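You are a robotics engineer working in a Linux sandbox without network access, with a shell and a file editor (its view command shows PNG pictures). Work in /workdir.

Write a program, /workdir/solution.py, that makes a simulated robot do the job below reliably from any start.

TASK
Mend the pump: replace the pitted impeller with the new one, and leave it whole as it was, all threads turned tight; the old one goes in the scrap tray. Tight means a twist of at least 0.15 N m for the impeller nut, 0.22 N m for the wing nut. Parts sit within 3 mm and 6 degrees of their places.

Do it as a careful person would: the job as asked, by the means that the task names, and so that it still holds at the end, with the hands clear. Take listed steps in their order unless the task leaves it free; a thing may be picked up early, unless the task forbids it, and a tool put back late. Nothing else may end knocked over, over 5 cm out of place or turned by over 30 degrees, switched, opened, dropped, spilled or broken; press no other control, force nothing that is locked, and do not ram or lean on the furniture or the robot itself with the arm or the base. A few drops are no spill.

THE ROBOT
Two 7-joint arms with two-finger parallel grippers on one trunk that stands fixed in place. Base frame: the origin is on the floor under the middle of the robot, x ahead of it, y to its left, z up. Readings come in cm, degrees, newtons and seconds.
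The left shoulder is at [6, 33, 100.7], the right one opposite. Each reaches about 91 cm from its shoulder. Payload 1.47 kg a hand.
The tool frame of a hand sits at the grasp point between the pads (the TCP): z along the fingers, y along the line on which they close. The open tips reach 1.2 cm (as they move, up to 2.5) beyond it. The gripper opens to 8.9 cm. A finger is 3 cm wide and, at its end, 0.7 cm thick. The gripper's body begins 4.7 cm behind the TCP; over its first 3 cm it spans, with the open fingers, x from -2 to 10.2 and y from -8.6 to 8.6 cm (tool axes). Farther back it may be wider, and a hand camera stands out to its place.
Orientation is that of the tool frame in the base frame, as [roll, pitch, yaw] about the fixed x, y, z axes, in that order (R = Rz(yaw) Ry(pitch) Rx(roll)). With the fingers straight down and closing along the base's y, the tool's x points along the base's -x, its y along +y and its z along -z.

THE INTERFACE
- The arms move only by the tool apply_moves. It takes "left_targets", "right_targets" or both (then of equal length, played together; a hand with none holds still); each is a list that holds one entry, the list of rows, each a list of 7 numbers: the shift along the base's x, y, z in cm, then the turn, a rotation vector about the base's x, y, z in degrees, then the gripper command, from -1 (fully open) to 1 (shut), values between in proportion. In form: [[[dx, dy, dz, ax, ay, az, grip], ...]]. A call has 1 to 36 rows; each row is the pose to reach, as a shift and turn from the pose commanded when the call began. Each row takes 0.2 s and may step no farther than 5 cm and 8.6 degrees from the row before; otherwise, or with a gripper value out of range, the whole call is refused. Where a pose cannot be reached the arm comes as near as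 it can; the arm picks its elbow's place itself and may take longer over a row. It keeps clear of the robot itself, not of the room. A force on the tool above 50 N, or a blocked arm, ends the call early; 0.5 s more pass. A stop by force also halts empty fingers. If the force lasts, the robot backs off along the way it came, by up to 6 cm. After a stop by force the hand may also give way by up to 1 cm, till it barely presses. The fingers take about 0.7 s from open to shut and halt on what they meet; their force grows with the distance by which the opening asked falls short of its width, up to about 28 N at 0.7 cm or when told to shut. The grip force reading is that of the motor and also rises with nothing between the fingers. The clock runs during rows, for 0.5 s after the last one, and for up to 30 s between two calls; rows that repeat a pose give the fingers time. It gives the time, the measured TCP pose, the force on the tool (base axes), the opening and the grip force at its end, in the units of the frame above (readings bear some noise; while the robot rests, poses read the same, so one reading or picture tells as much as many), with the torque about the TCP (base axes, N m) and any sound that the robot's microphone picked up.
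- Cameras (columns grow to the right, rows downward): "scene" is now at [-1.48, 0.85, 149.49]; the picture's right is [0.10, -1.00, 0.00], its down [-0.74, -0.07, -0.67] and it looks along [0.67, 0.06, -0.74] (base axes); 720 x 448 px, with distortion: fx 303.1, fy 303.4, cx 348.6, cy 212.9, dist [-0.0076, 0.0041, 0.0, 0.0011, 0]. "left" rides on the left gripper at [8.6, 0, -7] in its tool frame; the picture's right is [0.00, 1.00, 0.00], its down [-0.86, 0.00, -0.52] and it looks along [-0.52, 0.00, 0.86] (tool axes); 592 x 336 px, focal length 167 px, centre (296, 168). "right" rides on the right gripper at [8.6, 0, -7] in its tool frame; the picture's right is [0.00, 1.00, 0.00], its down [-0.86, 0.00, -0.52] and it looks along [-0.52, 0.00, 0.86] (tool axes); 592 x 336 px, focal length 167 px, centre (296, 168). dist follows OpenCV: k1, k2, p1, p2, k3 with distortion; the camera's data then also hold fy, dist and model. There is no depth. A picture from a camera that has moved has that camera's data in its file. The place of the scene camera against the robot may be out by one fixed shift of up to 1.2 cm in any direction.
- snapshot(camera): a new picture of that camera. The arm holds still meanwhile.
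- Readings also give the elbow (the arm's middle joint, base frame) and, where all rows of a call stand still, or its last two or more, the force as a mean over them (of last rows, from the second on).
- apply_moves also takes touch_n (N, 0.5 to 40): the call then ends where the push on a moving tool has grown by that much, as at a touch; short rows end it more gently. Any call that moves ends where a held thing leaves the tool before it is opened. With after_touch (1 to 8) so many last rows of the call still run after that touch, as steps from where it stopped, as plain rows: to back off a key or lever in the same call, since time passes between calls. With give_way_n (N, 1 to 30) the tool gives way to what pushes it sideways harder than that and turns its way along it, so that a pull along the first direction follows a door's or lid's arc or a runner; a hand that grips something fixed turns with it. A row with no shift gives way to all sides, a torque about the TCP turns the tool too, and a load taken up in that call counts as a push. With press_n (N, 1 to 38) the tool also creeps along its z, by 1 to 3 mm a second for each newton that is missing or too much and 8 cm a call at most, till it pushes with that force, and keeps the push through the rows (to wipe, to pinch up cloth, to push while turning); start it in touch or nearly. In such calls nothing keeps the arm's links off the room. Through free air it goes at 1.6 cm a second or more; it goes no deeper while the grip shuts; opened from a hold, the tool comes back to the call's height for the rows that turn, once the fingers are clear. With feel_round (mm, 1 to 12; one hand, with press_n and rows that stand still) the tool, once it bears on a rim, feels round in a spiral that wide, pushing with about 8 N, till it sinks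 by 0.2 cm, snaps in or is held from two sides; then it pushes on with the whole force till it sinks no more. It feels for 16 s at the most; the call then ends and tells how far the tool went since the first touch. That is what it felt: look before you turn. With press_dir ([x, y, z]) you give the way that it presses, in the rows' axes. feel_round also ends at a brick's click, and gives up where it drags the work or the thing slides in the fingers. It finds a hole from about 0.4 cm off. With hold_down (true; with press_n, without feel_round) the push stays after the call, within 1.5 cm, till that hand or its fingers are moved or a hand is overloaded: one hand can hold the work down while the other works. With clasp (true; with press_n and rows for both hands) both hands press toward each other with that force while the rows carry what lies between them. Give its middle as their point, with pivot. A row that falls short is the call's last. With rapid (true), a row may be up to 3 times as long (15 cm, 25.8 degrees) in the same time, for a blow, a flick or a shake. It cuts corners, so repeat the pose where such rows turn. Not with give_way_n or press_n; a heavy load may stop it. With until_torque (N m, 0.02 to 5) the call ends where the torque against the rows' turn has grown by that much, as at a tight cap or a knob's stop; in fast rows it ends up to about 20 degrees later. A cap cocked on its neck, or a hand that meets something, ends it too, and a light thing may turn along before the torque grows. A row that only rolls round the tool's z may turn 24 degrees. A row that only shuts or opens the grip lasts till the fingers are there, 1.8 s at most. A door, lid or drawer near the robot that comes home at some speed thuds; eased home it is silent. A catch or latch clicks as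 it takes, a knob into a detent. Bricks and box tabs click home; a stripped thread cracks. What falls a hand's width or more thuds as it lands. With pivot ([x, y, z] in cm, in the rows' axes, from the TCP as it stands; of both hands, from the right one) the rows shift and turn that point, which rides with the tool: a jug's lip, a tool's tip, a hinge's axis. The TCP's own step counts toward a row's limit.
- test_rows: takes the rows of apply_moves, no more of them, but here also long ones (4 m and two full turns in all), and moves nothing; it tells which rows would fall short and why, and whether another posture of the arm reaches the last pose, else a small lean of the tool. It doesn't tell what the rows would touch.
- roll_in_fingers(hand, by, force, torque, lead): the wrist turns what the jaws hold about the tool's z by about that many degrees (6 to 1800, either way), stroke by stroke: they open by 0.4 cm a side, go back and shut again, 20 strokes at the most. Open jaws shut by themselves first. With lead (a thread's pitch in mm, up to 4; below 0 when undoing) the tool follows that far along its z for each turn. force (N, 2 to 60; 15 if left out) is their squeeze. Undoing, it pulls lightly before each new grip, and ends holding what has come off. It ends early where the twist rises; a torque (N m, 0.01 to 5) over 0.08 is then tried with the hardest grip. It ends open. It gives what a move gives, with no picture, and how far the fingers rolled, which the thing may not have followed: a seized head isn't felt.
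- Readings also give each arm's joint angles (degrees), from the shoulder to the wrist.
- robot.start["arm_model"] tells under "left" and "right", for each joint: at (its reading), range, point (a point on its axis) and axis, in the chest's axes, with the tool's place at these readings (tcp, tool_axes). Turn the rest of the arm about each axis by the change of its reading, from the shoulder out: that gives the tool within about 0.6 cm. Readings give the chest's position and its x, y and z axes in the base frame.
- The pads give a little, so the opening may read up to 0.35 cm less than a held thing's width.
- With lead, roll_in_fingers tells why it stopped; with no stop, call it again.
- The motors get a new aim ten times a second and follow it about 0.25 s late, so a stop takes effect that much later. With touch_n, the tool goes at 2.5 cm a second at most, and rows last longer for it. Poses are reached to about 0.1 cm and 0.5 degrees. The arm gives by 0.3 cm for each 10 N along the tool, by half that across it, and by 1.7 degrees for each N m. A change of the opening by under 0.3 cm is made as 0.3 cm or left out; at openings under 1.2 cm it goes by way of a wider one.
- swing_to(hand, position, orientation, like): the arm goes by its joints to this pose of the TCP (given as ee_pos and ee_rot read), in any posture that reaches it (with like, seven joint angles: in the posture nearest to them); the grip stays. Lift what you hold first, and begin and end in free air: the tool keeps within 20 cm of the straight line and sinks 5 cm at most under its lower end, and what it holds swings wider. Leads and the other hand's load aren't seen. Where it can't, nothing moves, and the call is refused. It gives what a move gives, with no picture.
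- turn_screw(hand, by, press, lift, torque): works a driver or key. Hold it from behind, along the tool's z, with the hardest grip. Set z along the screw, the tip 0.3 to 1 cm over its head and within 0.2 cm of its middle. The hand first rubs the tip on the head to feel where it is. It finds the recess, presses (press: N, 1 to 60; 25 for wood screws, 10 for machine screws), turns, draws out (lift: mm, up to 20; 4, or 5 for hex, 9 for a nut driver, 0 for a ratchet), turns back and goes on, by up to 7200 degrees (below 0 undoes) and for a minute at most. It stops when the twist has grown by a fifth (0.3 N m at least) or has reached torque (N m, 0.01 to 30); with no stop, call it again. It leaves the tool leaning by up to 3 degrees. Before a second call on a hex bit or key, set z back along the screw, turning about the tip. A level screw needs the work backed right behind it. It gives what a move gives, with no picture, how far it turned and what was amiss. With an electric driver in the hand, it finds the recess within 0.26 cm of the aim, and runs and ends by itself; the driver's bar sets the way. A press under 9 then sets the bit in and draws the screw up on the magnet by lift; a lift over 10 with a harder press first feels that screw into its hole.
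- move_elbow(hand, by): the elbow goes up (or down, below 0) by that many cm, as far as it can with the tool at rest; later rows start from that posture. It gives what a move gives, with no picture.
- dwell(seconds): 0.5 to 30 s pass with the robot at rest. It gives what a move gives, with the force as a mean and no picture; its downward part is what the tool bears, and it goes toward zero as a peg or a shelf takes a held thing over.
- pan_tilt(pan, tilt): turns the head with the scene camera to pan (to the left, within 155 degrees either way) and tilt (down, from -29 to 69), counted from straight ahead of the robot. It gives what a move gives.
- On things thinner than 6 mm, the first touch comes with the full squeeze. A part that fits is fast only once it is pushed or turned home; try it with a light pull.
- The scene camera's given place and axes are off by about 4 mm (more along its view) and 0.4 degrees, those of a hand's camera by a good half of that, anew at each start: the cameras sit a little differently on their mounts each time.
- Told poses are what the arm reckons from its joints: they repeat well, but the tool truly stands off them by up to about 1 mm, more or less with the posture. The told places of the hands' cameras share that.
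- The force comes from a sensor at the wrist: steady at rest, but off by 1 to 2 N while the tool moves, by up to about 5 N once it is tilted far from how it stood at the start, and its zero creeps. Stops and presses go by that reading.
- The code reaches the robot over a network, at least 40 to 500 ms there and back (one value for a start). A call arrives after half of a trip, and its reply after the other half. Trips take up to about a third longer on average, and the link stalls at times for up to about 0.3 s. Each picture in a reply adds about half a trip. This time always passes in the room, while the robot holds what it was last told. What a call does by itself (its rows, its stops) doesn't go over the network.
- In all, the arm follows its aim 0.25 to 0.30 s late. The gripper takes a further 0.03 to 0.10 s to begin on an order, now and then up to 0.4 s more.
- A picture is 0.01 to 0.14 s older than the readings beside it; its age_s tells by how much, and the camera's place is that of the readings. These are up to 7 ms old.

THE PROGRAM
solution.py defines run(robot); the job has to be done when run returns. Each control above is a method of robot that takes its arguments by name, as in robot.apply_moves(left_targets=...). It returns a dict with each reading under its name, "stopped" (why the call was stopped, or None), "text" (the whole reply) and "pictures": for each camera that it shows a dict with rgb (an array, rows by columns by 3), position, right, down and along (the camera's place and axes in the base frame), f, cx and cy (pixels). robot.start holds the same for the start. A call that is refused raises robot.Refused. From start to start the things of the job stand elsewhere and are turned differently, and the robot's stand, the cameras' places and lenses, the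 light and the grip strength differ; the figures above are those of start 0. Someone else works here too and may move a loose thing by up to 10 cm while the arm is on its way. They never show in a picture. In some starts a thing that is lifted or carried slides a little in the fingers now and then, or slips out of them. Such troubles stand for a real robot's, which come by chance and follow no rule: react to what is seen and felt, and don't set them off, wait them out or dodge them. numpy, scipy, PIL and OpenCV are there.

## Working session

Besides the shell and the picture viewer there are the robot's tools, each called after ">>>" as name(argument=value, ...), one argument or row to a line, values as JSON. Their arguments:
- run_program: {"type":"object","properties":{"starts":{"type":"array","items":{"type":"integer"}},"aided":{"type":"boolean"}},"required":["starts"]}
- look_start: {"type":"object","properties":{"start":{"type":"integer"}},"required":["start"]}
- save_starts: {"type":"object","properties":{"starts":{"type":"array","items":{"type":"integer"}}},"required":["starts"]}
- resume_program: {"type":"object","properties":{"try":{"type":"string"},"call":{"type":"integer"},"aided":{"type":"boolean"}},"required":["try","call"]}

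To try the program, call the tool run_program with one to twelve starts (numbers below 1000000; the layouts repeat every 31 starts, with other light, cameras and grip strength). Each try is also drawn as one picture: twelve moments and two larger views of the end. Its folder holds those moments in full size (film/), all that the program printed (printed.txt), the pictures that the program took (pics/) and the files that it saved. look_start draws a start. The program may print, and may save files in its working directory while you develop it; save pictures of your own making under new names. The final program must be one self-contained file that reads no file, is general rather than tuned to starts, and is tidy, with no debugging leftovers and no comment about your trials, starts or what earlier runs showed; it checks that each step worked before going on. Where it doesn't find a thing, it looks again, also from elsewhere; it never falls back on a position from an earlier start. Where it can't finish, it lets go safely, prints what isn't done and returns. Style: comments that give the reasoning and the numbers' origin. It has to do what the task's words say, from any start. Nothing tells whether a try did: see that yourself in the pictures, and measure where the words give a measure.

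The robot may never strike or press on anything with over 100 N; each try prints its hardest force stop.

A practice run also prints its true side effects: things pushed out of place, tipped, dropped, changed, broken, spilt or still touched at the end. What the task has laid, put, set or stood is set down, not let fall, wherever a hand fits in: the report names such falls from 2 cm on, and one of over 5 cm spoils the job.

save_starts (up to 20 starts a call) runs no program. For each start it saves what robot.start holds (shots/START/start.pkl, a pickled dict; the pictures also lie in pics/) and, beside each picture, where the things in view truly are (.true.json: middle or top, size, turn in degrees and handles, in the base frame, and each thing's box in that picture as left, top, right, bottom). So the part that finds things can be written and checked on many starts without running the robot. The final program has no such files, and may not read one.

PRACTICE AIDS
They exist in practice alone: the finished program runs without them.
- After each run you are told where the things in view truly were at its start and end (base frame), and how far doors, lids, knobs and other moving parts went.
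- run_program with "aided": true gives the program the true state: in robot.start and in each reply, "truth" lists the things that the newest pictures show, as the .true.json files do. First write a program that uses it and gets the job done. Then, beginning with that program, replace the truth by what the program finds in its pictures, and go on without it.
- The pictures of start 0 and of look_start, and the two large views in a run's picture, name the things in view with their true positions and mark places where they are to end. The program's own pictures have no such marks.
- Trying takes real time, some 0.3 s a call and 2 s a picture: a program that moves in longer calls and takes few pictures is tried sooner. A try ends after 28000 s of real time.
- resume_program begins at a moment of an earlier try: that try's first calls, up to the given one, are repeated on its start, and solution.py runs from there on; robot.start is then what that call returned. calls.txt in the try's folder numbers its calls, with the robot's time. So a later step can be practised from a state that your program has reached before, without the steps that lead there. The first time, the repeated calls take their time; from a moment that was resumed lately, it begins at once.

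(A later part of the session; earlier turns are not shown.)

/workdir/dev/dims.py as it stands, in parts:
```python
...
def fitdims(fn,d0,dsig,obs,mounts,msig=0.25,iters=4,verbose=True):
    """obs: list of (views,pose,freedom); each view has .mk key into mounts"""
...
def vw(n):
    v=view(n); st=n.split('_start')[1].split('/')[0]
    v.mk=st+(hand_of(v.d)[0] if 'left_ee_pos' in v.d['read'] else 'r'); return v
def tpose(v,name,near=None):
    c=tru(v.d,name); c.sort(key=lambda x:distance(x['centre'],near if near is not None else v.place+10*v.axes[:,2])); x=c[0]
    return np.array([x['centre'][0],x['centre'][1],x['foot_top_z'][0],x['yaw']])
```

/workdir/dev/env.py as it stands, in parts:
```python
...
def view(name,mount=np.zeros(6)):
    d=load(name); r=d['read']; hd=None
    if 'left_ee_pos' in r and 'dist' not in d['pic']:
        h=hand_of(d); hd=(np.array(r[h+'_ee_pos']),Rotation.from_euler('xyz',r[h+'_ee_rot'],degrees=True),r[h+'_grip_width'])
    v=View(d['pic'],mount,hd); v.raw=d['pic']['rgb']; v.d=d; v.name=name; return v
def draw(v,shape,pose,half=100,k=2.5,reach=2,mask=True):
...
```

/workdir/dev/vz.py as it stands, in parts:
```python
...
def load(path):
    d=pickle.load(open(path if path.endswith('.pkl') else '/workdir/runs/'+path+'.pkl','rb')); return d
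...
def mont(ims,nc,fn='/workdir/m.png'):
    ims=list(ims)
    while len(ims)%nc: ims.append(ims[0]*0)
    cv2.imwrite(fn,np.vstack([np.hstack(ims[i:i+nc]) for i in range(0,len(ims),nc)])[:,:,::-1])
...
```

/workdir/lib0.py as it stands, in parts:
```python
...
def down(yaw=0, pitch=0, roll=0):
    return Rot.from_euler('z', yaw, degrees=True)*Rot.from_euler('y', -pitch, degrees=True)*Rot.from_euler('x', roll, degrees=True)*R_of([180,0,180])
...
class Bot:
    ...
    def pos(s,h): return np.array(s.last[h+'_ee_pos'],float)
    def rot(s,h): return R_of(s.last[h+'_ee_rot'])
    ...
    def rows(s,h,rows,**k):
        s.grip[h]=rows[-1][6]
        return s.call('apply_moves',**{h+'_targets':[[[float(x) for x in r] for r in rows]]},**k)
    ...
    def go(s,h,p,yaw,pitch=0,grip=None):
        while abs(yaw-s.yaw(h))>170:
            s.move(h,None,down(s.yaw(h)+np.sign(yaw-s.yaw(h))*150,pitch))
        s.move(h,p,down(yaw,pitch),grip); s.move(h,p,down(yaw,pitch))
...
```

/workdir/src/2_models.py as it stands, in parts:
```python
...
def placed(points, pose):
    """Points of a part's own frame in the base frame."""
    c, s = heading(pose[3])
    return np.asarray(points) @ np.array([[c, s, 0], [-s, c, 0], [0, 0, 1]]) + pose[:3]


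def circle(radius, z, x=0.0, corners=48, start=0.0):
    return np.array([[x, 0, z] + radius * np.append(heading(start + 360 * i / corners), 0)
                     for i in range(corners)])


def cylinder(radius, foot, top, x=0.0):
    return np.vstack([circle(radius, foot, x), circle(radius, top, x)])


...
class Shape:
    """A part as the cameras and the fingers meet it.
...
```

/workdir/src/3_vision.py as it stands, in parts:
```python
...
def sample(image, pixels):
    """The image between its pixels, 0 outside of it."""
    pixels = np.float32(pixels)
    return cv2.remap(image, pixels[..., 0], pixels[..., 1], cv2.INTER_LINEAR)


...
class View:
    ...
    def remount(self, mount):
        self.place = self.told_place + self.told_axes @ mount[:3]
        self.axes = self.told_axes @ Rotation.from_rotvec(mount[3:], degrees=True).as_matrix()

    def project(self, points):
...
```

```bash
cd /workdir && cat > dev/t4.py <<'EOF'
exec(open('/workdir/dev/dims.py').read())
ms=pickle.load(open('/workdir/dev/mounts.pkl','rb'))
OFF={'0l':[-.11,.09,0,.1],'0r':[-.06,-.06,0,-.1],'4l':[.07,.04,0,.1],'4r':[-.02,-.06,0,0]}
def ob(names,name,F,near=None,z=None):
    vs=[vw(n) for n in names]; p=tpose(vs[0],name,near)+OFF[vs[0].mk]
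    if z is not None: p[2]=z
    return (vs,p,F)
def wing(r0,r1,h,rh,th,x0,z0,x1,z1,x2,z2,x3,z3,z4):
    w=np.array([[x,y,z] for x,z in [(0.6,z0),(x0,z0),(x1,z1),(x2,z2),(x3,z3),(0.6,z4)] for y in(-th,th)])
    return Shape("brass",[np.vstack([circle(r0,0),circle(r1,h)]),w,w*[-1,1,1]],[circle(rh,h)],1.2,180)
if __name__=='__main__':
  F=[.04,.04,.02,1.5]
  obs=[ob(['004_start0/'+n for n in 'a4 a5 a6 b0 a0 a1 a2 a3'.split()]+['007_start0/left_w0'],'wing nut',F,[68,11.8],82.3),
  ob(['004_start0/'+n for n in 'a0 a1 a2 a3'.split()],'wing nut',F,[68,-1.8],82.3),
  ob(['007_start0/left_w%d'%i for i in (3,4,5)]+['012_start0/w0'],'wing nut',F,[54,17],74),
  ob(['007_start0/right_w%d'%i for i in (3,4,5)],'wing nut',F,[54,-7],74),
  ob(['007_start4/left_w%d'%i for i in (3,4,5)],'wing nut',F,[54,12],74),
  ob(['007_start4/right_w%d'%i for i in (3,4,5)],'wing nut',F,[54,-12],74),
  ob(['007_start4/left_w0'],'wing nut',F,[68,6.8],82.3),
  ]
  sh,ps,_=fitdims(wing,dict(r0=.85,r1=.75,h=1.4,rh=.48,th=.17,x0=.9,z0=.3,x1=1.9,z1=1.5,x2=1.9,z2=2.1,x3=1.5,z3=2.3,z4=1.3),{'*':0.2},obs,ms,msig=0,iters=6)
  mont([draw(v,sh,p,30,6,mask=False) for o,p in zip(obs,ps) for v in o[0][:4]][:20],5)
EOF
time python dev/t4.py
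```

```text
{'r0': 0.794, 'r1': 0.677, 'h': 1.268, 'rh': 0.408, 'th': 0.173, 'x0': 0.955, 'z0': 0.246, 'x1': 1.876, 'z1': 1.305, 'x2': 1.816, 'z2': 2.039, 'x3': 1.556, 'z3': 2.201, 'z4': 1.239} med 0.3305699717916971
   004_start0/a4 [ 67.893  11.871  82.297 -89.682] [ 0.003 -0.019 -0.003  0.218]
   004_start0/a0 [ 67.888  -1.719  82.3   -89.813] [-0.002 -0.009  0.     0.087]
   007_start0/left_w3 [ 54.081  16.973  73.997 161.448] [-0.009 -0.017 -0.003  0.348]
   007_start0/right_w3 [ 53.91   -7.033  73.998 160.174] [-0.03   0.027 -0.002  0.274]
   007_start4/left_w3 [ 53.975  12.022  74.    159.278] [ 0.005 -0.018 -0.     0.178]
   007_start4/right_w3 [ 54.083 -12.1    74.002 160.002] [0.003 0.06  0.002 0.002]
   007_start4/left_w0 [ 68.067   6.841  82.301 -89.855] [-0.003  0.001  0.001  0.045]
  mount 0l [-0.006 -0.09  -0.2    0.036 -0.055  0.217]
  mount 0r [-0.016  0.148 -0.21   0.143 -0.027 -0.011]
  mount 4l [-0.043  0.088  0.008 -0.103  0.165  0.067]
  mount 4r [-0.313  0.022  0.077 -0.032 -0.155 -0.032]
real	0m13.944s
user	0m17.131s
sys	0m0.176s
```

View /workdir/m.png

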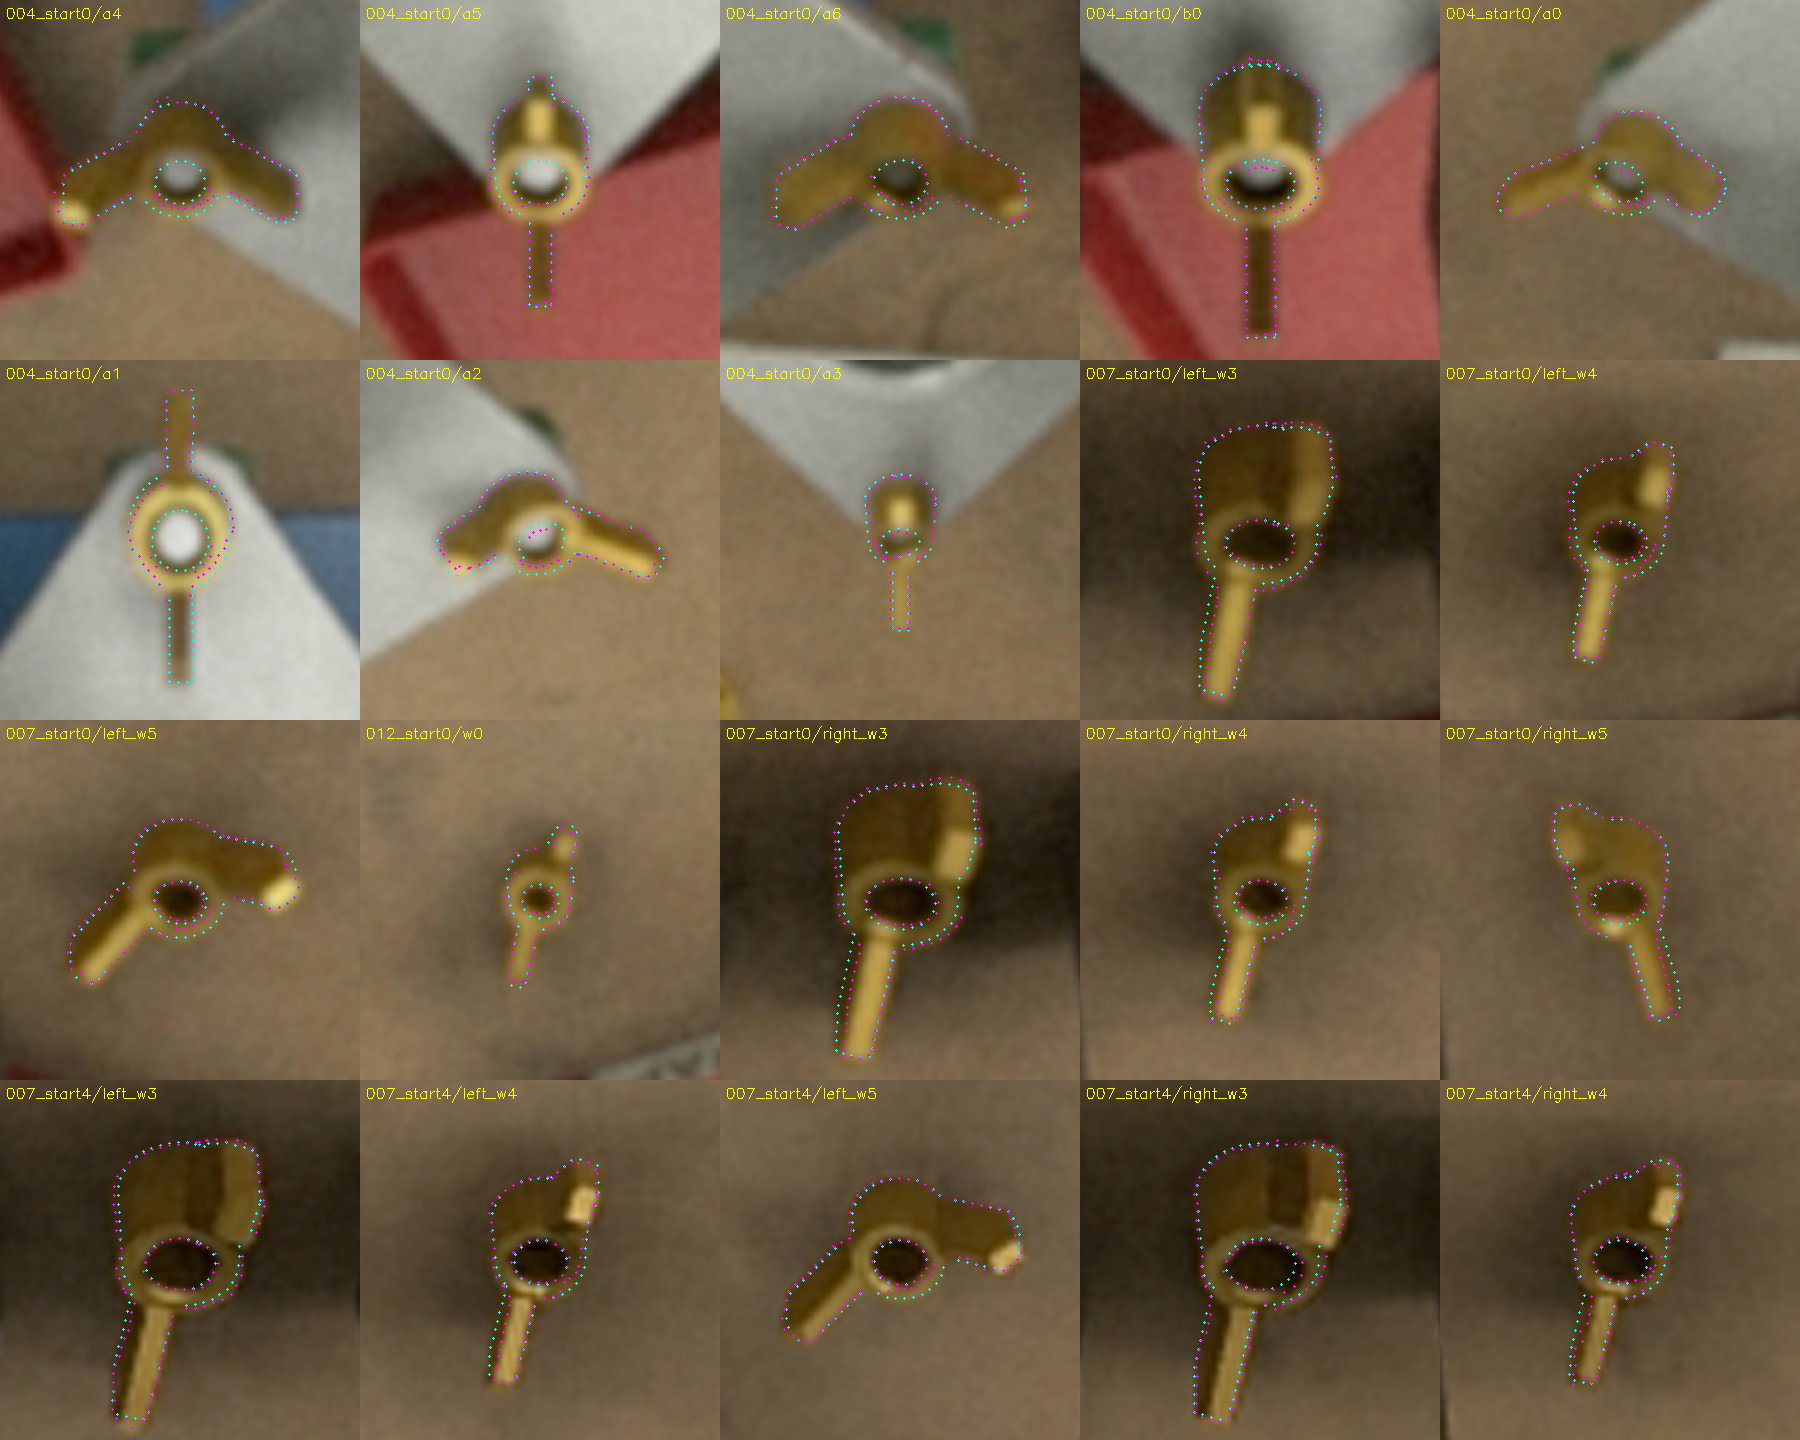

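```bash
cd /workdir && cat > dev/t5.py <<'EOF'
exec(open('/workdir/dev/t4.py').read().split("def wing")[0])
def nut(r,t0,h,rh): return Shape("steel",[cylinder(r,t0,h)],[circle(rh,h)],1.0,0)
F=[.04,.04,.02,0]
obs=[ob(['008_start0/n%d'%i for i in (6,7,8)],'impeller nut',F,None,74),ob(['011_start0/f1'],'impeller nut',F,None,74),
ob(['007_start0/n%d'%i for i in (0,1,2)],'impeller nut',F,None,82.4),ob(['007_start4/n%d'%i for i in (0,1,2)],'impeller nut',F,None,82.4),ob(['012_start0/f3'],'impeller nut',F,None,82.4)]
sh,ps,_=fitdims(nut,dict(r=1.1,t0=0,h=1.6,rh=.42),{'*':0.1},obs,ms,msig=0,iters=5)
ims=[draw(v,sh,p,30,5,mask=False) for o,p in zip(obs,ps) for v in o[0][:4]][:10]
def imp(R,t0,t,r,h,rh): return Shape("brass",[cylinder(R,t0,t),cylinder(r,t,h)],[circle(rh,h,corners=6,start=30)],0.3,0)
F=[.04,.04,.02,.3]
obs=[ob(['003_start0/a%d'%i for i in (8,9,10)]+['008_start0/i0'],'new impeller',F,None,74),ob(['008_start0/i2','008_start0/i3'],'new impeller',F,None,74),ob(['009_start0/i1'],'new impeller',F,None,74),
ob(['011_start0/i1'],'new impeller',F,None,74),ob(['011_start0/f0'],'new impeller',F,None,79.8),ob(['008_start0/i5'],'new impeller',[.04,.04,.05,.3])]
sh,ps,_=fitdims(imp,dict(R=3.8,t0=0,t=.3,r=1.1,h=2.6,rh=.58),{'*':0.1},obs,ms,msig=0,iters=5)
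ims+=[draw(v,sh,p,60,2.5,mask=False) for o,p in zip(obs,ps) for v in o[0][:4]][:10]
pickle.dump([([v.name for v in o[0]],p) for o,p in zip(obs,ps)],open('/workdir/dev/imp.pkl','wb'))
mont(ims,5)
for n,P in [('008_start0/e0',[66,6,80.1]),('008_start0/o0',[66,6,80.1]),('007_start4/n0',[66,1,80.1]),('009_start0/e1',[64.1,23.8,74.7])]:
    v=view(n); x,y=np.int32(v.project(P)); print(n,np.median(v.u[y-5:y+5,x-5:x+5]),np.median(v.v[y-5:y+5,x-5:x+5]),np.median(v.light[y-5:y+5,x-5:x+5]))
EOF
time python dev/t5.py
```

```text
{'r': 1.051, 't0': 0.247, 'h': 1.585, 'rh': 0.418} med 0.4707209057144167
   008_start0/n6 [51.883 24.067 73.997 86.1  ] [-0.007 -0.023 -0.003  0.   ]
   011_start0/f1 [51.989 23.985 74.    83.1  ] [-0.001 -0.005 -0.     0.   ]
   007_start0/n0 [ 67.885   5.087  82.406 -89.9  ] [-0.005 -0.003  0.006  0.   ]
   007_start4/n0 [ 68.056   0.046  82.406 -89.9  ] [-0.014  0.006  0.006  0.   ]
   012_start0/f3 [ 67.889   5.08   82.401 -65.9  ] [-0.001 -0.01   0.001  0.   ]
  mount 0l [-0.006 -0.09  -0.2    0.036 -0.055  0.217]
  mount 0r [-0.016  0.148 -0.21   0.143 -0.027 -0.011]
  mount 4l [-0.043  0.088  0.008 -0.103  0.165  0.067]
  mount 4r [-0.313  0.022  0.077 -0.032 -0.155 -0.032]
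{'R': 3.777, 't0': 0.011, 't': 0.228, 'r': 1.078, 'h': 2.518, 'rh': 0.585} med 0.21067655919915548
   003_start0/a8 [ 57.915 -19.764  73.997 -58.101] [-0.025  0.096 -0.003 -0.001]
   008_start0/i2 [ 54.932 -15.322  74.    -57.9  ] [ 0.042 -0.012  0.    -0.   ]
   009_start0/i1 [ 54.981 -15.     73.999 -69.9  ] [-0.009  0.01  -0.001  0.   ]
   011_start0/i1 [ 55.189 -15.296  74.    -60.9  ] [-0.001  0.014 -0.     0.   ]
   011_start0/f0 [ 67.876   5.076  79.801 -85.9  ] [-0.014 -0.014  0.001  0.   ]
   008_start0/i5 [ 67.958   5.065  84.185 -89.9  ] [-0.032 -0.025 -0.015 -0.   ]
  mount 0l [-0.006 -0.09  -0.2    0.036 -0.055  0.217]
  mount 0r [-0.016  0.148 -0.21   0.143 -0.027 -0.011]
  mount 4l [-0.043  0.088  0.008 -0.103  0.165  0.067]
  mount 4r [-0.313  0.022  0.077 -0.032 -0.155 -0.032]
008_start0/e0 0.20814237 0.30438802 0.444654
008_start0/o0 0.19904968 0.29683575 0.459678
007_start4/n0 0.19958493 0.30902836 0.4387572
009_start0/e1 0.24651954 0.37222728 0.36919332
real	0m6.342s
user	0m10.658s
sys	0m0.088s
```

View /workdir/m.png

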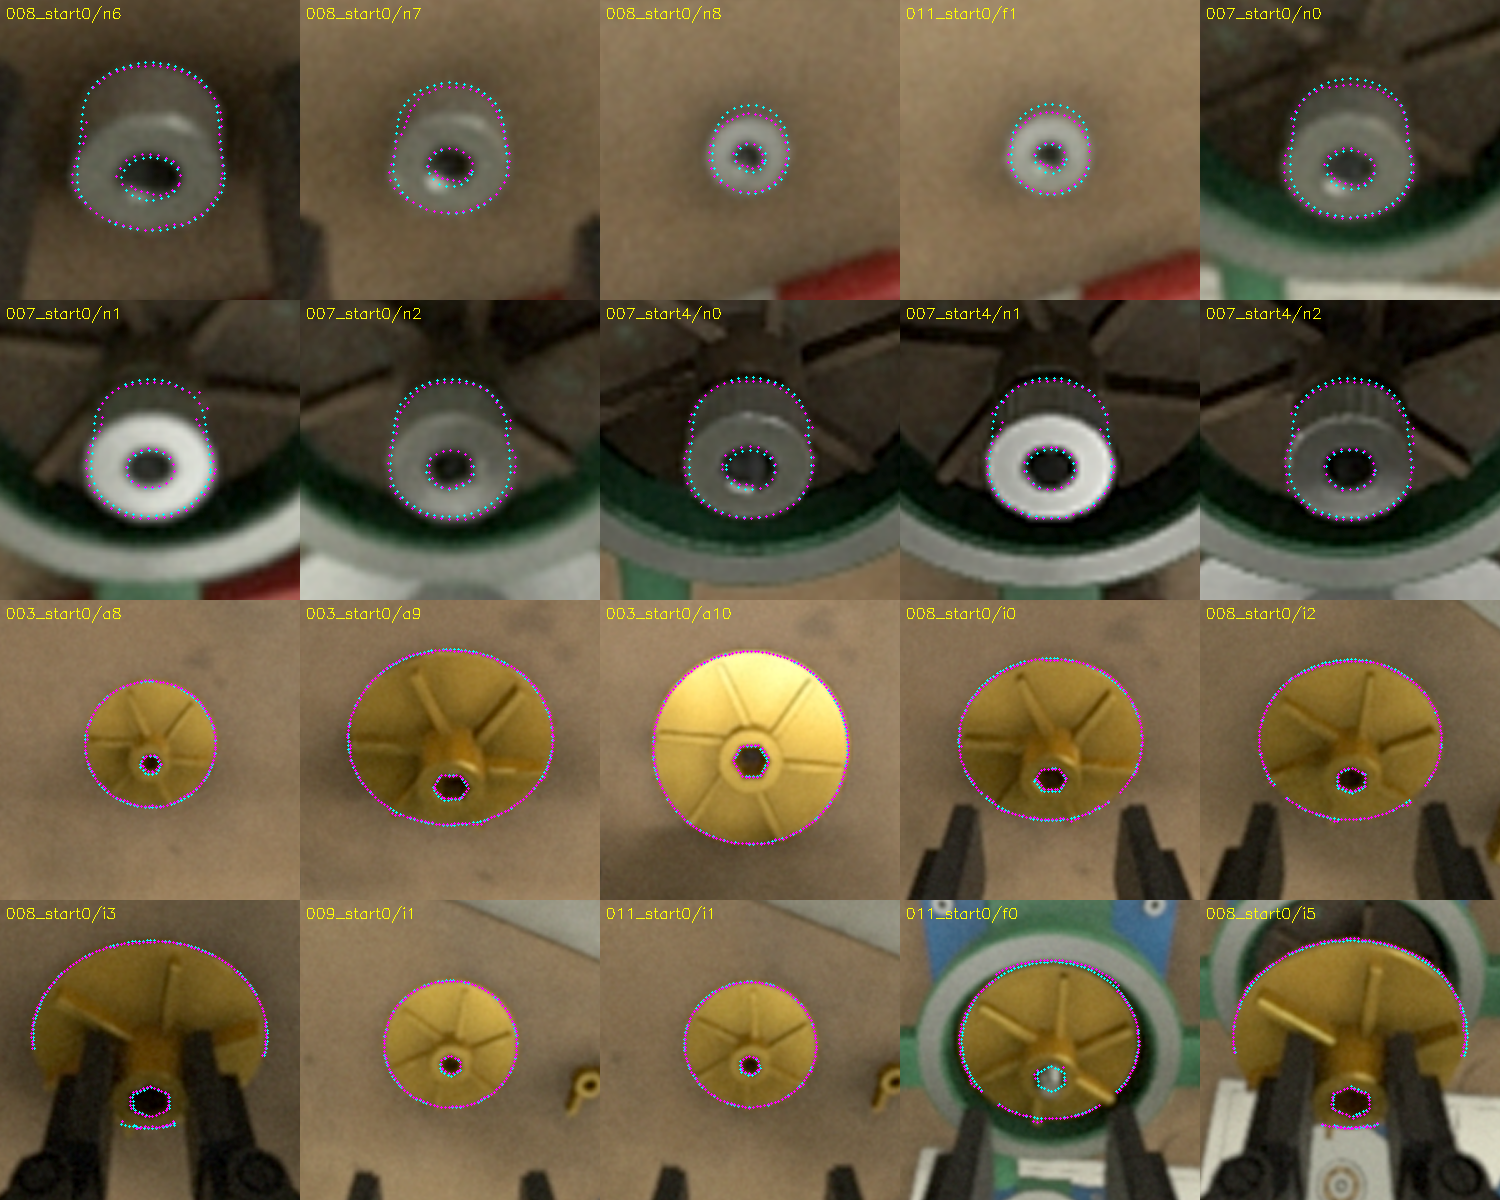

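```bash
cd /workdir && cat > dev/t6.py <<'EOF'
exec(open('/workdir/dev/t4.py').read().split("def wing")[0])
from scipy.optimize import minimize
data=[]
for names,p in pickle.load(open('/workdir/dev/imp.pkl','rb')):
    for n in names:
        v=vw(n); v.remount(ms[v.mk]); data.append((v,p))
for n in ['008_start0/e0','008_start0/e1','008_start0/e2','008_start0/e3','008_start0/o0','007_start0/n0','007_start0/n1','007_start0/n2']:
    v=vw(n); v.remount(ms[v.mk]); data.append((v,np.array([67.89,5.09,79.8,-89.9])))
for n in ['007_start4/n0','007_start4/n1','007_start4/n2']:
    v=vw(n); v.remount(ms[v.mk]); data.append((v,np.array([68.07,.04,79.8,-89.9])))
for v,p in data: v.log=np.log(v.rgb[...,:2].sum(2)+0.1)
def score(v,p,g,yaws):
    x0,x1,th,zt,zb=g
    t=np.linspace(0,1,14)[:,None]; out=[]
    a=np.array([x0,1.5,0]); b=np.array([x1,3.3,0]); d=(b-a)/np.linalg.norm(b-a); n=np.array([d[1],-d[0],0])
    line=a+t*(b-a)
    for yaw in yaws:
        s=0
        for k in range(6):
            pose=np.append(p[:3],yaw+60*k)
            side=np.sign(np.dot(v.place-placed(line[7],pose),placed(n,pose)-pose[:3]))
            P=np.array([line+th*n+[0,0,zt],line-th*n+[0,0,zt],line+side*th*n+[0,0,zb]])
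            px=v.project(placed(P,pose)); tg=px[:,-1]-px[:,0]; nn=(tg[:,::-1]*[1,-1]/np.linalg.norm(tg,axis=1)[:,None])[:,None]
            gr=(sample(v.log,px+0.7*nn)-sample(v.log,px-0.7*nn))*sample(v.clear,px)
            s+=np.sqrt(abs(gr.mean(1))+0.02).sum()
        out.append(s)
    return np.array(out)
g0=[.5,.7,.12,1.05,.25]
best=min((minimize(lambda g:-sum(score(v,p,g,[p[3]])[0] for v,p in data),[x0,x1,.12,1.05,.25],method='Nelder-Mead',options=dict(xatol=.005,fatol=.01,maxfev=200)) for x0,x1 in[(.5,.7),(.4,.6)]),key=lambda r:r.fun)
g=best.x; print(g,best.fun)
for v,p in data:
    ys=np.arange(-30,30,.5); s=score(v,p,g,p[3]+ys); k=s.argmax()
    far=abs(ys-ys[k])>4
    print(v.name,ys[k],round(s[k]-np.median(s),2),'second',round(s[far].max()-np.median(s),2),ys[far][s[far].argmax()])
EOF
time python dev/t6.py
```

```text
[ 0.51   0.757 -0.001  0.592 -0.041] -168.17877197265625
003_start0/a8 -2.0 1.23 second 1.22 4.0
003_start0/a9 0.0 2.23 second 1.32 7.5
003_start0/a10 0.0 2.26 second 1.71 5.5
008_start0/i0 1.0 2.22 second 1.27 6.5
008_start0/i2 0.5 2.38 second 1.04 7.0
008_start0/i3 1.5 1.0 second 0.74 -3.0
009_start0/i1 -1.0 1.63 second 0.8 5.0
011_start0/i1 1.5 1.51 second 1.04 -5.5
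011_start0/f0 -1.0 2.23 second 1.51 5.0
008_start0/i5 1.5 1.39 second 1.06 9.0
008_start0/e0 0.0 3.72 second 1.61 7.5
008_start0/e1 -0.5 6.71 second 2.56 5.5
008_start0/e2 0.0 5.39 second 2.98 -5.0
008_start0/e3 -0.5 4.44 second 2.58 4.0
008_start0/o0 0.0 3.51 second 1.76 6.5
007_start0/n0 0.5 2.47 second 0.55 -15.5
007_start0/n1 0.0 3.95 second 1.59 12.5
007_start0/n2 0.5 4.4 second 2.54 5.0
007_start4/n0 0.5 5.14 second 1.89 7.0
007_start4/n1 0.0 6.56 second 3.05 -6.0
007_start4/n2 0.0 7.75 second 4.26 5.0
real	0m4.355s
user	0m4.419s
sys	0m0.104s
```

```bash
cd /workdir && cat > dev/t7.py <<'EOF'
exec(open('/workdir/dev/t6.py').read().split("def score")[0])
def score(v,p,g,yaws):
    x0,x1,th,zt,zb,bl=g
    t=np.linspace(0,1,12)[:,None]; out=[]
    a=np.array([x0,1.5,0]); b=np.array([x1,3.2,0]); n=np.array([1.,0,0])
    line=a+t*(b-a); ss=np.arange(-8,8.1,1.)
    for yaw in yaws:
        s=0
        for k in range(6):
            pose=np.append(p[:3],yaw+60*k)
            side=np.sign(np.dot(v.place-placed(line[6],pose),placed(n,pose)-pose[:3]))
            P=np.array([line-side*th*n+[0,0,zt],line+side*th*n+[0,0,zt],line+side*th*n+[0,0,zb]])
            px=v.project(placed(P,pose)); tg=px[1,-1]-px[1,0]; nn=tg[::-1]*[1,-1]/np.linalg.norm(tg)
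            e=(px-px[1])@nn   # 3 x t
            mid=(e[0]+e[2])/2; half=abs(e[0]-e[2]).mean()/2+3.5
            S=mid[:,None]+np.linspace(-half,half,21)
            pts=px[1][:,None]+S[...,None]*nn
            I=sample(v.log,pts).ravel(); w=(sample(v.clear,pts)>.9).ravel()
            if w.mean()<.4: continue
            st=[np.tanh((S-ee[:,None])/bl).ravel() for ee in e]
            B=np.stack([np.ones(S.size),(S-mid[:,None]).ravel(),np.repeat(t[:,0],21),st[0]-st[1],st[1]-st[2]],1)[w]; I=I[w]
            r=[np.mean((I-A@np.linalg.solve(A.T@A+1e-2*np.eye(A.shape[1]),A.T@I))**2) for A in (B[:,:3],B)]
            s+=w.mean()*np.sqrt(max(r[0]-r[1],0))
        out.append(s)
    return np.array(out)
best=minimize(lambda g:-sum(np.log(score(v,p,g,[p[3]])[0]) for v,p in data),[.5,.72,.12,1.05,.25,1.2],method='Nelder-Mead',options=dict(xatol=.005,fatol=.01,maxfev=400))
g=best.x; print(g,best.fun)
for v,p in data:
    ys=np.arange(-30,30,.5); s=score(v,p,g,p[3]+ys); k=s.argmax()
    far=abs(ys-ys[k])>4
    print(v.name,ys[k],round(s[k],2),round(np.median(s),2),'second',round(s[far].max(),2),ys[far][s[far].argmax()])
EOF
time python dev/t7.py
```

```text
[0.525 0.731 0.096 0.851 0.214 1.763] 8.676527203735683
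003_start0/a8 0.5 0.24 0.13 second 0.23 5.0
003_start0/a9 -0.5 0.55 0.18 second 0.46 4.0
003_start0/a10 0.0 0.29 0.06 second 0.22 -5.5
008_start0/i0 0.0 0.44 0.13 second 0.36 6.5
008_start0/i2 0.5 0.43 0.11 second 0.37 5.0
008_start0/i3 5.0 0.27 0.16 second 0.23 0.5
009_start0/i1 0.0 0.26 0.08 second 0.21 -4.5
011_start0/i1 0.0 0.28 0.1 second 0.23 -4.5
011_start0/f0 -1.0 0.65 0.21 second 0.49 3.5
008_start0/i5 0.5 0.33 0.15 second 0.27 -4.0
008_start0/e0 0.0 0.92 0.36 second 0.85 7.5
008_start0/e1 -0.5 1.51 0.43 second 1.32 6.0
008_start0/e2 -1.0 1.58 0.52 second 1.37 -5.5
008_start0/e3 0.0 0.88 0.18 second 0.74 4.5
008_start0/o0 -0.5 0.76 0.23 second 0.65 -7.0
007_start0/n0 0.0 0.69 0.36 second 0.63 -4.5
007_start0/n1 0.0 1.16 0.49 second 1.16 7.0
007_start0/n2 -0.5 1.46 0.52 second 1.17 -5.0
007_start4/n0 0.0 1.1 0.37 second 0.91 7.0
007_start4/n1 0.0 1.87 0.65 second 1.51 5.5
007_start4/n2 0.0 1.99 0.63 second 1.69 -4.5
real	0m5.263s
user	0m5.354s
sys	0m0.068s
```

```bash
cd /workdir && cat > dev/t8.py <<'EOF'
exec(open('/workdir/dev/t6.py').read().split("def score")[0])
def score(v,p,g,yaws):
    x0,x1,th,zt,zb,wt=g
    t=np.linspace(0,1,12)[:,None]; out=[]
    a=np.array([x0,1.5,0]); b=np.array([x1,3.2,0]); n=np.array([1.,0,0])
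    line=a+t*(b-a)
    for yaw in yaws:
        s=0
        for k in range(6):
            pose=np.append(p[:3],yaw+60*k)
            side=np.sign(np.dot(v.place-placed(line[6],pose),placed(n,pose)-pose[:3]))
            P=np.array([line+[0,0,zt],line+side*th*n+[0,0,zb]])
            px=v.project(placed(P,pose)); I=sample(v.log,px); w=sample(v.clear,px).min(0)
            d=np.sum(w*(I[0]-I[1]))/12
            s+=np.tanh(d/0.25)
        out.append(s)
    return np.array(out)
best=minimize(lambda g:-sum((score(v,p,g,[p[3]])[0]) for v,p in data),[.5,.72,.15,1.05,.45,1],method='Nelder-Mead',options=dict(xatol=.005,fatol=.01,maxfev=400))
g=best.x; print(g,best.fun)
for v,p in data:
    ys=np.arange(-30,30,.5); s=score(v,p,g,p[3]+ys); k=s.argmax()
    far=abs(ys-ys[k])>4
    print(v.name,ys[k],round(s[k],2),round(np.median(s),2),'second',round(s[far].max(),2),ys[far][s[far].argmax()])
EOF
time python dev/t8.py
```

```text
[0.511 0.723 0.169 0.934 0.448 1.002] -80.57743072509766
003_start0/a8 0.0 1.66 -0.51 second -0.24 -4.5
003_start0/a9 -0.5 4.21 -0.22 second 2.14 -5.0
003_start0/a10 0.0 2.36 -0.52 second -0.39 -23.0
008_start0/i0 0.0 3.92 -0.39 second 1.12 -4.5
008_start0/i2 0.0 3.87 -0.24 second 1.06 -4.5
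008_start0/i3 0.0 2.25 -0.2 second 0.56 4.5
009_start0/i1 -0.5 1.81 -0.59 second 0.25 -5.0
011_start0/i1 0.0 1.94 -0.68 second -0.2 -4.5
011_start0/f0 0.0 3.66 -1.3 second 0.65 -4.5
008_start0/i5 -0.5 3.0 -0.59 second 0.63 4.0
008_start0/e0 -2.5 4.09 -2.14 second 3.39 2.0
008_start0/e1 -0.5 5.8 -2.58 second 1.38 -5.0
008_start0/e2 0.0 4.3 -0.73 second 1.69 -4.5
008_start0/e3 -0.5 5.03 -1.68 second 1.07 -5.0
008_start0/o0 0.5 3.9 -1.51 second 2.01 -4.0
007_start0/n0 0.5 4.58 -0.93 second 0.54 -4.0
007_start0/n1 1.0 4.52 -0.48 second 3.12 -3.5
007_start0/n2 1.0 5.43 -0.29 second 2.83 -3.5
007_start4/n0 0.0 5.37 -0.84 second 0.2 -17.0
007_start4/n1 1.5 4.58 -0.13 second 2.18 -3.0
007_start4/n2 0.0 5.39 -0.35 second 1.47 4.5
real	0m1.933s
user	0m2.058s
sys	0m0.040s
```

```bash
cd /workdir && sed -n '/^def run/,$p' runs/012_start0/solution.py | head -70; cut -c1-210 runs/012_start0/printed.txt | grep -v '^      T' | sed -e 's/\[-\?1[0-9][0-9]\.[0-9], -\?[0-9]\.[0-9]\]//' | head -120
```

```text
def run(robot):
    b=Bot(robot); h='left'; b.grip[h]=G(3.4)
    px,py=68,5
    b.snap(h,'f3'); tr(b,'impeller')
    t=find(b,'new impeller')
    b.go(h,[px,py,84.0],250); b.jaws(h,1); b.spin(h,-90-t['yaw']+1,astep=3); tr(b,'new','impeller nut'); b.jaws(h,G(3.2))
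    z=find(b,'impeller nut')['foot_top_z'][0]+2.47+0.3
    b.go(h,[px,py,z],310)
    for i in range(6):
        b.jaws(h,1)
        b.rows(h,[[0,0,-0.125*i/18,0,0,-20*i,1] for i in range(1,16)],until_torque=0.08); b.show(h,'turn'); tr(b,'impeller nut','new')
        if b.last['stopped']: break
        b.jaws(h,G(3.2)); b.spin(h,310-b.yaw(h),astep=23)
    if b.yaw(h)<90:  b.jaws(h,G(3.2)); b.spin(h,300-b.yaw(h),astep=23); b.jaws(h,1)
    for i in range(10):
        b.spin(h,-4,astep=2); b.show(h,'tight'); tr(b,'impeller nut','new')
        if abs(b.last['left_ft_torque'][2])>0.33: break
    b.jaws(h,G(3.4)); b.shift(h,[0,0,4]); b.snap(h,'f3'); tr(b,'impeller nut','new')
    b.go(h,[54.5,5,89],0,grip=G(5.5)); b.snap(h,'c0'); x,y,_=find(b,'pump cover')['centre']
    b.go(h,[x,y,78.0],0); b.jaws(h,1); b.show(h,'cover'); b.shift(h,[0,0,11.5]); b.go(h,[px,py,89.5],0); b.snap(h,'c1')
    for dx,dy,a in [(0,0,0),(0.12,0,0),(0,0.12,0),(0,0,1.5),(0.25,0.1,0),(0,0,3),(0,0,0)]:
        if abs(b.last['left_grip_width']-4.2)>0.2: print('not held'); return
        b.go(h,[px+dx,py+dy,87.6],a); tr(b,'cover')
        b.shift(h,[0,0,-2.6],n=10,touch_n=7); b.show(h,f'cov {dx} {dy} {a}'); tr(b,'cover')
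        if b.pos(h)[2]>85.7:
            b.rows(h,[[0,0,0,0,0,0,1]]*3,press_n=8,feel_round=4); b.show(h,'feel'); tr(b,'cover'); print([k for k in b.last.keys() if 'went' in k], b.last['stopped'])
        b.shift(h,[0,0,87.6-b.pos(h)[2]],n=3)
    b.shift(h,[0,0,-2.6],n=10,touch_n=7); b.show(h,'cov'); tr(b,'cover')
    if b.pos(h)[2]>85.7: b.rows(h,[[0,0,0,0,0,0,1]]*3,press_n=8,feel_round=4); b.show(h,'feel')
    b.jaws(h,G(5.5)); b.shift(h,[0,0,4]); tr(b,'cover')
    b.go(h,[54.2,16.9,89],0,grip=G(4.6)); b.snap(h,'w0'); t=find(b,'wing nut',[54,17]); x,y,_=t['centre']; yaw=(t['yaw']+30)%180-30
    b.go(h,[x,y,76.7],yaw); b.jaws(h,1); b.show(h,'wing'); b.snap(h,'w1'); b.shift(h,[0,0,11.5]); b.go(h,[px,11.8,87.5],270); b.snap(h,'w2')
    for dx,dy in [(0,0),(0.15,0),(0,0.2),(0.3,0),(0,0)]:
        if abs(b.last['left_grip_width']-1.6)>0.2: print('not held'); return
        b.go(h,[px+dx,11.8+dy,86.3],270); tr(b,'wing')
        b.shift(h,[0,0,-1.2],n=8,touch_n=4); b.show(h,f'wing {dx} {dy}'); tr(b,'wing')
        if dx==0.3:
            b.rows(h,[[0,0,0,0,0,0,1]]*3,press_n=8,feel_round=4); b.show(h,'feel'); tr(b,'wing')
        b.shift(h,[0,0,86.3-b.pos(h)[2]],n=1)
    b.shift(h,[0,0,-1.2],n=8,touch_n=4); b.show(h,'on'); tr(b,'wing')
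    b.rows(h,[[0,0,-0.1-0.06*i/8,0,0,-22.5*i,1] for i in range(1,9)]); b.show(h,'turn'); tr(b,'wing')
    b.shift(h,[0,0,0.5],n=1); b.show(h,'pull'); tr(b,'wing'); b.shift(h,[0,0,-0.5],n=1)
turn t 913.5 l [68.01, 5.05, 85.32]  9.9 F [0.1, -0.6, -0.2] T [0.03, -0.04, -0.03] w 2.18 28.2 q7 -133.3 q4 61.6
turn t 925.6 l [68.0, 5.05, 85.2]  9.9 F [0.2, -0.4, 0.1] T [0.07, -0.09, -0.03] w 2.21 28.0 q7 -133.4 q4 61.8
turn t 936.1 l [68.01, 5.06, 85.14]  9.9 F [-0.3, -0.1, 0.1] T [0.07, -0.03, -0.02] w 2.21 27.7 q7 -133.3 q4 61.7
   >> apply_moves stopped in row 4 (left hand): the torque grew by the amount asked; the commanded pose is now the measured one
turn t 944.2 l [67.95, 5.07, 85.16]  268.5 F [-0.5, 0.3, -0.1] T [0.06, -0.05, -0.06] w 2.18 27.8 q7 108.9 q4 62.6
tight t 945.5 l [67.95, 5.07, 85.16]  264.9 F [-0.4, 0.5, 0.2] T [0.1, -0.04, 0.1] w 2.18 27.8 q7 105.5 q4 62.5
tight t 946.9 l [67.95, 5.06, 85.16]  260.8 F [-0.6, -0.5, 0.2] T [0.08, -0.08, 0.17] w 2.18 27.7 q7 101.7 q4 62.4
tight t 948.1 l [67.95, 5.07, 85.16]  256.8 F [-1.1, -0.2, 0.3] T [0.1, -0.11, 0.15] w 2.21 28.2 q7 98.0 q4 62.4
tight t 949.4 l [67.95, 5.06, 85.16]  253.0 F [-0.5, -0.7, -0.2] T [0.15, -0.01, 0.15] w 2.21 27.8 q7 94.5 q4 62.3
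tight t 950.7 l [67.96, 5.09, 85.15]  248.9 F [-1.8, 0.2, 0.6] T [0.09, -0.16, 0.1] w 2.21 28.1 q7 90.6 q4 62.3
tight t 952.1 l [67.93, 5.02, 85.15]  244.7 F [-1.0, 0.4, -0.1] T [0.06, -0.08, 0.11] w 2.21 27.5 q7 86.8 q4 62.1
tight t 953.4 l [67.94, 5.04, 85.15]  240.7 F [-0.2, -0.4, -0.1] T [0.04, -0.08, 0.15] w 2.18 27.9 q7 83.0 q4 62.1
tight t 954.7 l [67.95, 5.06, 85.15]  237.0 F [-0.4, -0.4, 0.1] T [0.11, -0.03, 0.2] w 2.18 28.0 q7 79.6 q4 62.2
tight t 956.0 l [67.93, 5.04, 85.15]  232.8 F [0.2, 0.1, -0.1] T [0.09, -0.03, 0.23] w 2.21 28.1 q7 75.6 q4 62.2
tight t 957.4 l [67.92, 5.03, 85.15]  228.9 F [-1.0, 0.0, 0.1] T [0.08, -0.04, 0.16] w 2.21 27.9 q7 71.9 q4 62.1
cover t 975.7 l [54.48, 5.06, 77.97]  -0.4 F [-0.7, 0.0, 0.1] T [0.32, 0.02, 0.05] w 4.22 27.5 q7 -131.6 q4 105.5
   >> apply_moves stopped in row 10 (left hand): the force on the tool changed by as much as was asked; the commanded pose now lies on the row's line, as far along as the tool got
cov 0 0 0 t 987.0 l [68.03, 5.01, 85.36]  -0.1 F [0.0, -0.1, -1.5] T [0.01, 0.01, -0.02] w 4.22 28.0 q7 -143.6 q4 61.1
   >> apply_moves stopped in row 6 (left hand): the force on the tool changed by as much as was asked; the commanded pose now lies on the row's line, as far along as the tool got
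cov 0.12 0 0 t 992.7 l [68.17, 4.95, 86.99]  -0.1 F [-0.3, 0.3, -1.6] T [0.45, -0.13, -0.06] w 4.22 27.5 q7 -144.1 q4 58.8
   >> apply_moves the left tool went since the first touch: [0.03, 0.14, -0.19]
feel t 1011.4 l [68.09, 5.12, 85.13]  -0.5 F [-7.3, -6.7, 5.7] T [0.08, 0.03, 0.14] w 4.22 27.9 q7 -144.4 q4 61.4
['the left tool went since the first touch'] None
cov 0 0.12 0 t 1019.6 l [68.05, 5.08, 85.19]  -0.2 F [1.2, -3.0, 1.5] T [0.24, 0.03, -0.13] w 4.22 28.3 q7 -143.8 q4 61.5
   >> apply_moves stopped in row 6 (left hand): the force on the tool changed by as much as was asked; the commanded pose now lies on the row's line, as far along as the tool got
cov 0 0 1.5 t 1025.9 l [68.12, 5.02, 86.9]  1.4 F [0.3, 0.1, -2.3] T [0.05, -0.02, -0.03] w 4.22 27.6 q7 -142.8 q4 60.3
   >> apply_moves the left tool went since the first touch: [-0.13, 0.02, -1.78] | stopped in row 3 (left hand): it sank and bears again, or is held from two sides; the commanded pose is now the measured one
feel t 1031.1 l [67.96, 5.0, 85.14]  1.0 F [0.2, -0.1, -0.7] T [-0.02, -0.01, -0.08] w 4.22 27.5 q7 -142.4 q4 62.4
['the left tool went since the first touch'] stopped in row 3 (left hand): it sank and bears again, or is held from two sides; the commanded pose is now the measured one
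   >> apply_moves stopped in row 6 (left hand): the force on the tool changed by as much as was asked; the commanded pose now lies on the row's line, as far along as the tool got
cov 0.25 0.1 0 t 1037.2 l [68.26, 5.07, 86.82]  0.1 F [-0.6, -0.6, -1.6] T [0.08, 0.05, -0.03] w 4.22 27.8 q7 -144.2 q4 59.1
   >> apply_moves the left tool went since the first touch: [-0.24, -0.09, -1.82] | stopped in row 3 (left hand): it sank and bears again, or is held from two sides; the commanded pose is now the measured one
feel t 1045.2 l [68.07, 5.11, 85.06]  1.3 F [-0.4, -1.4, -1.6] T [0.16, 0.0, 0.01] w 4.22 28.3 q7 -142.5 q4 62.5
['the left tool went since the first touch'] stopped in row 3 (left hand): it sank and bears again, or is held from two sides; the commanded pose is now the measured one
   >> apply_moves stopped in row 7 (left hand): the force on the tool changed by as much as was asked; the commanded pose now lies on the row's line, as far along as the tool got
cov 0 0 3 t 1051.2 l [67.98, 5.04, 86.59]  2.8 F [0.0, 0.1, -3.8] T [0.07, 0.01, -0.02] w 4.22 28.0 q7 -141.6 q4 59.6
   >> apply_moves the left tool went since the first touch: [0.09, 0.16, -0.08] | stopped in row 3 (left hand): it sank and bears again, or is held from two sides; the commanded pose is now the measured one
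feel t 1061.2 l [68.09, 5.12, 84.95]  3.3 F [-0.8, -0.4, -1.0] T [-0.08, -0.02, -0.05] w 4.22 28.1 q7 -141.0 q4 62.1
['the left tool went since the first touch'] stopped in row 3 (left hand): it sank and bears again, or is held from two sides; the commanded pose is now the measured one
   >> apply_moves stopped in row 7 (left hand): the force on the tool changed by as much as was asked; the commanded pose now lies on the row's line, as far along as the tool got
cov 0 0 0 t 1067.3 l [68.07, 5.04, 86.77]  -0.2 F [-0.2, -0.1, -2.3] T [0.02, -0.01, -0.01] w 4.22 27.7 q7 -144.5 q4 60.5
   >> apply_moves the left tool went since the first touch: [-0.35, 0.37, -0.81] | stopped in row 3 (left hand): it sank and bears again, or is held from two sides; the commanded pose is now the measured one
feel t 1073.7 l [67.71, 5.36, 85.94]  0.9 F [0.2, 0.7, -1.2] T [-0.02, -0.01, 0.02] w 4.22 28.1 q7 -145.2 q4 67.9
['the left tool went since the first touch'] stopped in row 3 (left hand): it sank and bears again, or is held from two sides; the commanded pose is now the measured one
   >> apply_moves stopped in row 10 (left hand): the force on the tool changed by as much as was asked; the commanded pose now lies on the row's line, as far along as the tool got
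cov t 1077.9 l [67.76, 5.39, 85.97]  0.9 F [-0.5, -0.2, -1.7] T [0.03, -0.04, -0.01] w 4.22 28.2 q7 -145.3 q4 67.6
   >> apply_moves the left tool went since the first touch: [0.31, -0.26, -1.15] | stopped in row 3 (left hand): it sank and bears again, or is held from two sides; the commanded pose is now the measured one
feel t 1090.3 l [68.08, 5.13, 84.79]  4.2 F [0.4, -1.4, -1.2] T [-0.06, -0.03, 0.02] w 4.15 27.9 q7 -139.7 q4 63.9
wing t 1101.4 l [54.23, 16.93, 76.71]  -18.9 F [0.1, -0.3, 0.1] T [0.07, 0.03, 0.0] w 1.6 27.9 q7 -161.6 q4 118.3
   >> apply_moves stopped in row 5 (left hand): the force on the tool changed by as much as was asked; the commanded pose now lies on the row's line, as far along as the tool got
wing 0 0 t 1120.0 l [67.94, 11.78, 85.77]  269.9 F [-0.1, -0.9, 0.5] T [0.05, -0.03, -0.02] w 1.6 27.9 q7 108.0 q4 73.6
   >> apply_moves stopped in row 6 (left hand): the force on the tool changed by as much as was asked; the commanded pose now lies on the row's line, as far along as the tool got
wing 0.15 0 t 1125.5 l [68.21, 11.87, 85.93]  269.9 F [0.2, -0.2, 0.5] T [0.08, 0.0, -0.01] w 1.6 27.5 q7 107.8 q4 72.1
   >> apply_moves stopped in row 6 (left hand): the force on the tool changed by as much as was asked; the commanded pose now lies on the row's line, as far along as the tool got
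wing 0 0.2 t 1130.9 l [67.94, 11.89, 85.84]  270.4 F [0.1, -0.5, 0.5] T [0.04, 0.02, -0.02] w 1.56 27.7 q7 108.3 q4 74.2
   >> apply_moves stopped in row 6 (left hand): the force on the tool changed by as much as was asked; the commanded pose now lies on the row's line, as far along as the tool got
wing 0.3 0 t 1136.3 l [68.31, 11.82, 85.99]  269.9 F [0.2, -0.3, 0.2] T [0.06, 0.0, 0.0] w 1.56 28.2 q7 107.8 q4 72.4
   >> apply_moves the left tool went since the first touch: [-0.44, 0.13, -0.11] | stopped in row 3 (left hand): it sank and bears again, or is held from two sides; the commanded pose is now the measured one
feel t 1146.1 l [67.89, 11.93, 85.86]  269.6 F [0.3, -0.8, 1.0] T [0.1, -0.03, 0.0] w 1.56 28.3 q7 107.3 q4 75.4
   >> apply_moves stopped in row 4 (left hand): the force on the tool changed by as much as was asked; the commanded pose now lies on the row's line, as far along as the tool got
wing 0 0 t 1151.0 l [67.96, 11.75, 85.97]  269.7 F [0.0, -0.3, 0.1] T [0.08, 0.0, 0.0] w 1.56 27.7 q7 107.6 q4 73.1
   >> apply_moves stopped in row 3 (left hand): the force on the tool changed by as much as was asked; the commanded pose now lies on the row's line, as far along as the tool got
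on t 1153.7 l [67.94, 11.77, 85.99]  269.7 F [-0.2, -0.5, 0.0] T [0.08, 0.0, 0.0] w 1.56 28.0 q7 107.5 q4 73.1
turn t 1156.2 l [67.94, 11.94, 85.9]  90.1 F [-5.4, 2.9, 2.6] T [0.18, 0.01, 0.01] w 1.56 28.0 q7 -59.9 q4 72.5
pull t 1157.3 l [67.95, 11.94, 85.9]  90.1 F [-2.1, 2.0, -4.5] T [0.11, 0.01, 0.01] w 1.56 28.2 q7 -60.0 q4 72.2
```

```bash
cd /workdir && cat lib0.py > solution.py && cat >> solution.py <<'EOF'
def run(robot):
    b=Bot(robot); h='left'
    b.go(h,[68,5,92],0)
    cmd=b.pos(h).copy(); cy=0
    def cam():
        p=robot.snapshot(camera=h)['pictures'][h]
        R=np.array([p['right'],p['down'],p['along']]).T
        T=R@np.array([[0,1,0],[-.856,0,-.517],[-.517,0,.856]])
        return np.array(p['position'])-T@np.array([8.56,0,-7.05])
    def mv(d,a=0,n=None,pic=False,**k):
        nonlocal cmd,cy
        d=np.array(d,float); n=n or max(1,int(np.ceil(max(np.linalg.norm(d)/1.5,abs(a)/20))))
        b.rows(h,[list(d*i/n)+[0,0,a*i/n,-1] for i in range(1,n+1)],**k); cmd=cmd+d; cy+=a
        print(d,a,'err',b.pos(h)-cmd,'rot',(b.rot(h)*down(cy).inv()).as_rotvec(degrees=True),('cam',cam()-cmd) if pic else '',b.last['left_force'],b.last['left_ft_torque'])
    for i in range(3): mv([0,0,0],pic=True)
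    for i in range(2):
        mv([0,0,-3],pic=True); mv([0,0,0]); mv([0,0,3],pic=True); mv([0,0,0])
    for d in [0.05,0.05,0.05,0.05,-0.05,-0.05,-0.05,-0.05]: mv([d,0,0])
    for d in [0.05,0.05,0.05,0.05,-0.05,-0.05,-0.05,-0.05]: mv([0,d,0])
    for i in range(2):
        mv([0,0,-3],n=10,touch_n=8); mv([0,0,3])
    for i in range(2):
        mv([-10,0,0]); mv([10,0,0]); mv([0,0,-3],n=10); mv([0,0,3]); mv([0,10,0]); mv([0,-10,0]); mv([0,0,-3],n=10); mv([0,0,3])
    for a in [90,90,90,-90,-90,-90]: mv([0,0,0],a,pic=True); mv([0,0,0])
EOF
```

```text
(no output)
```

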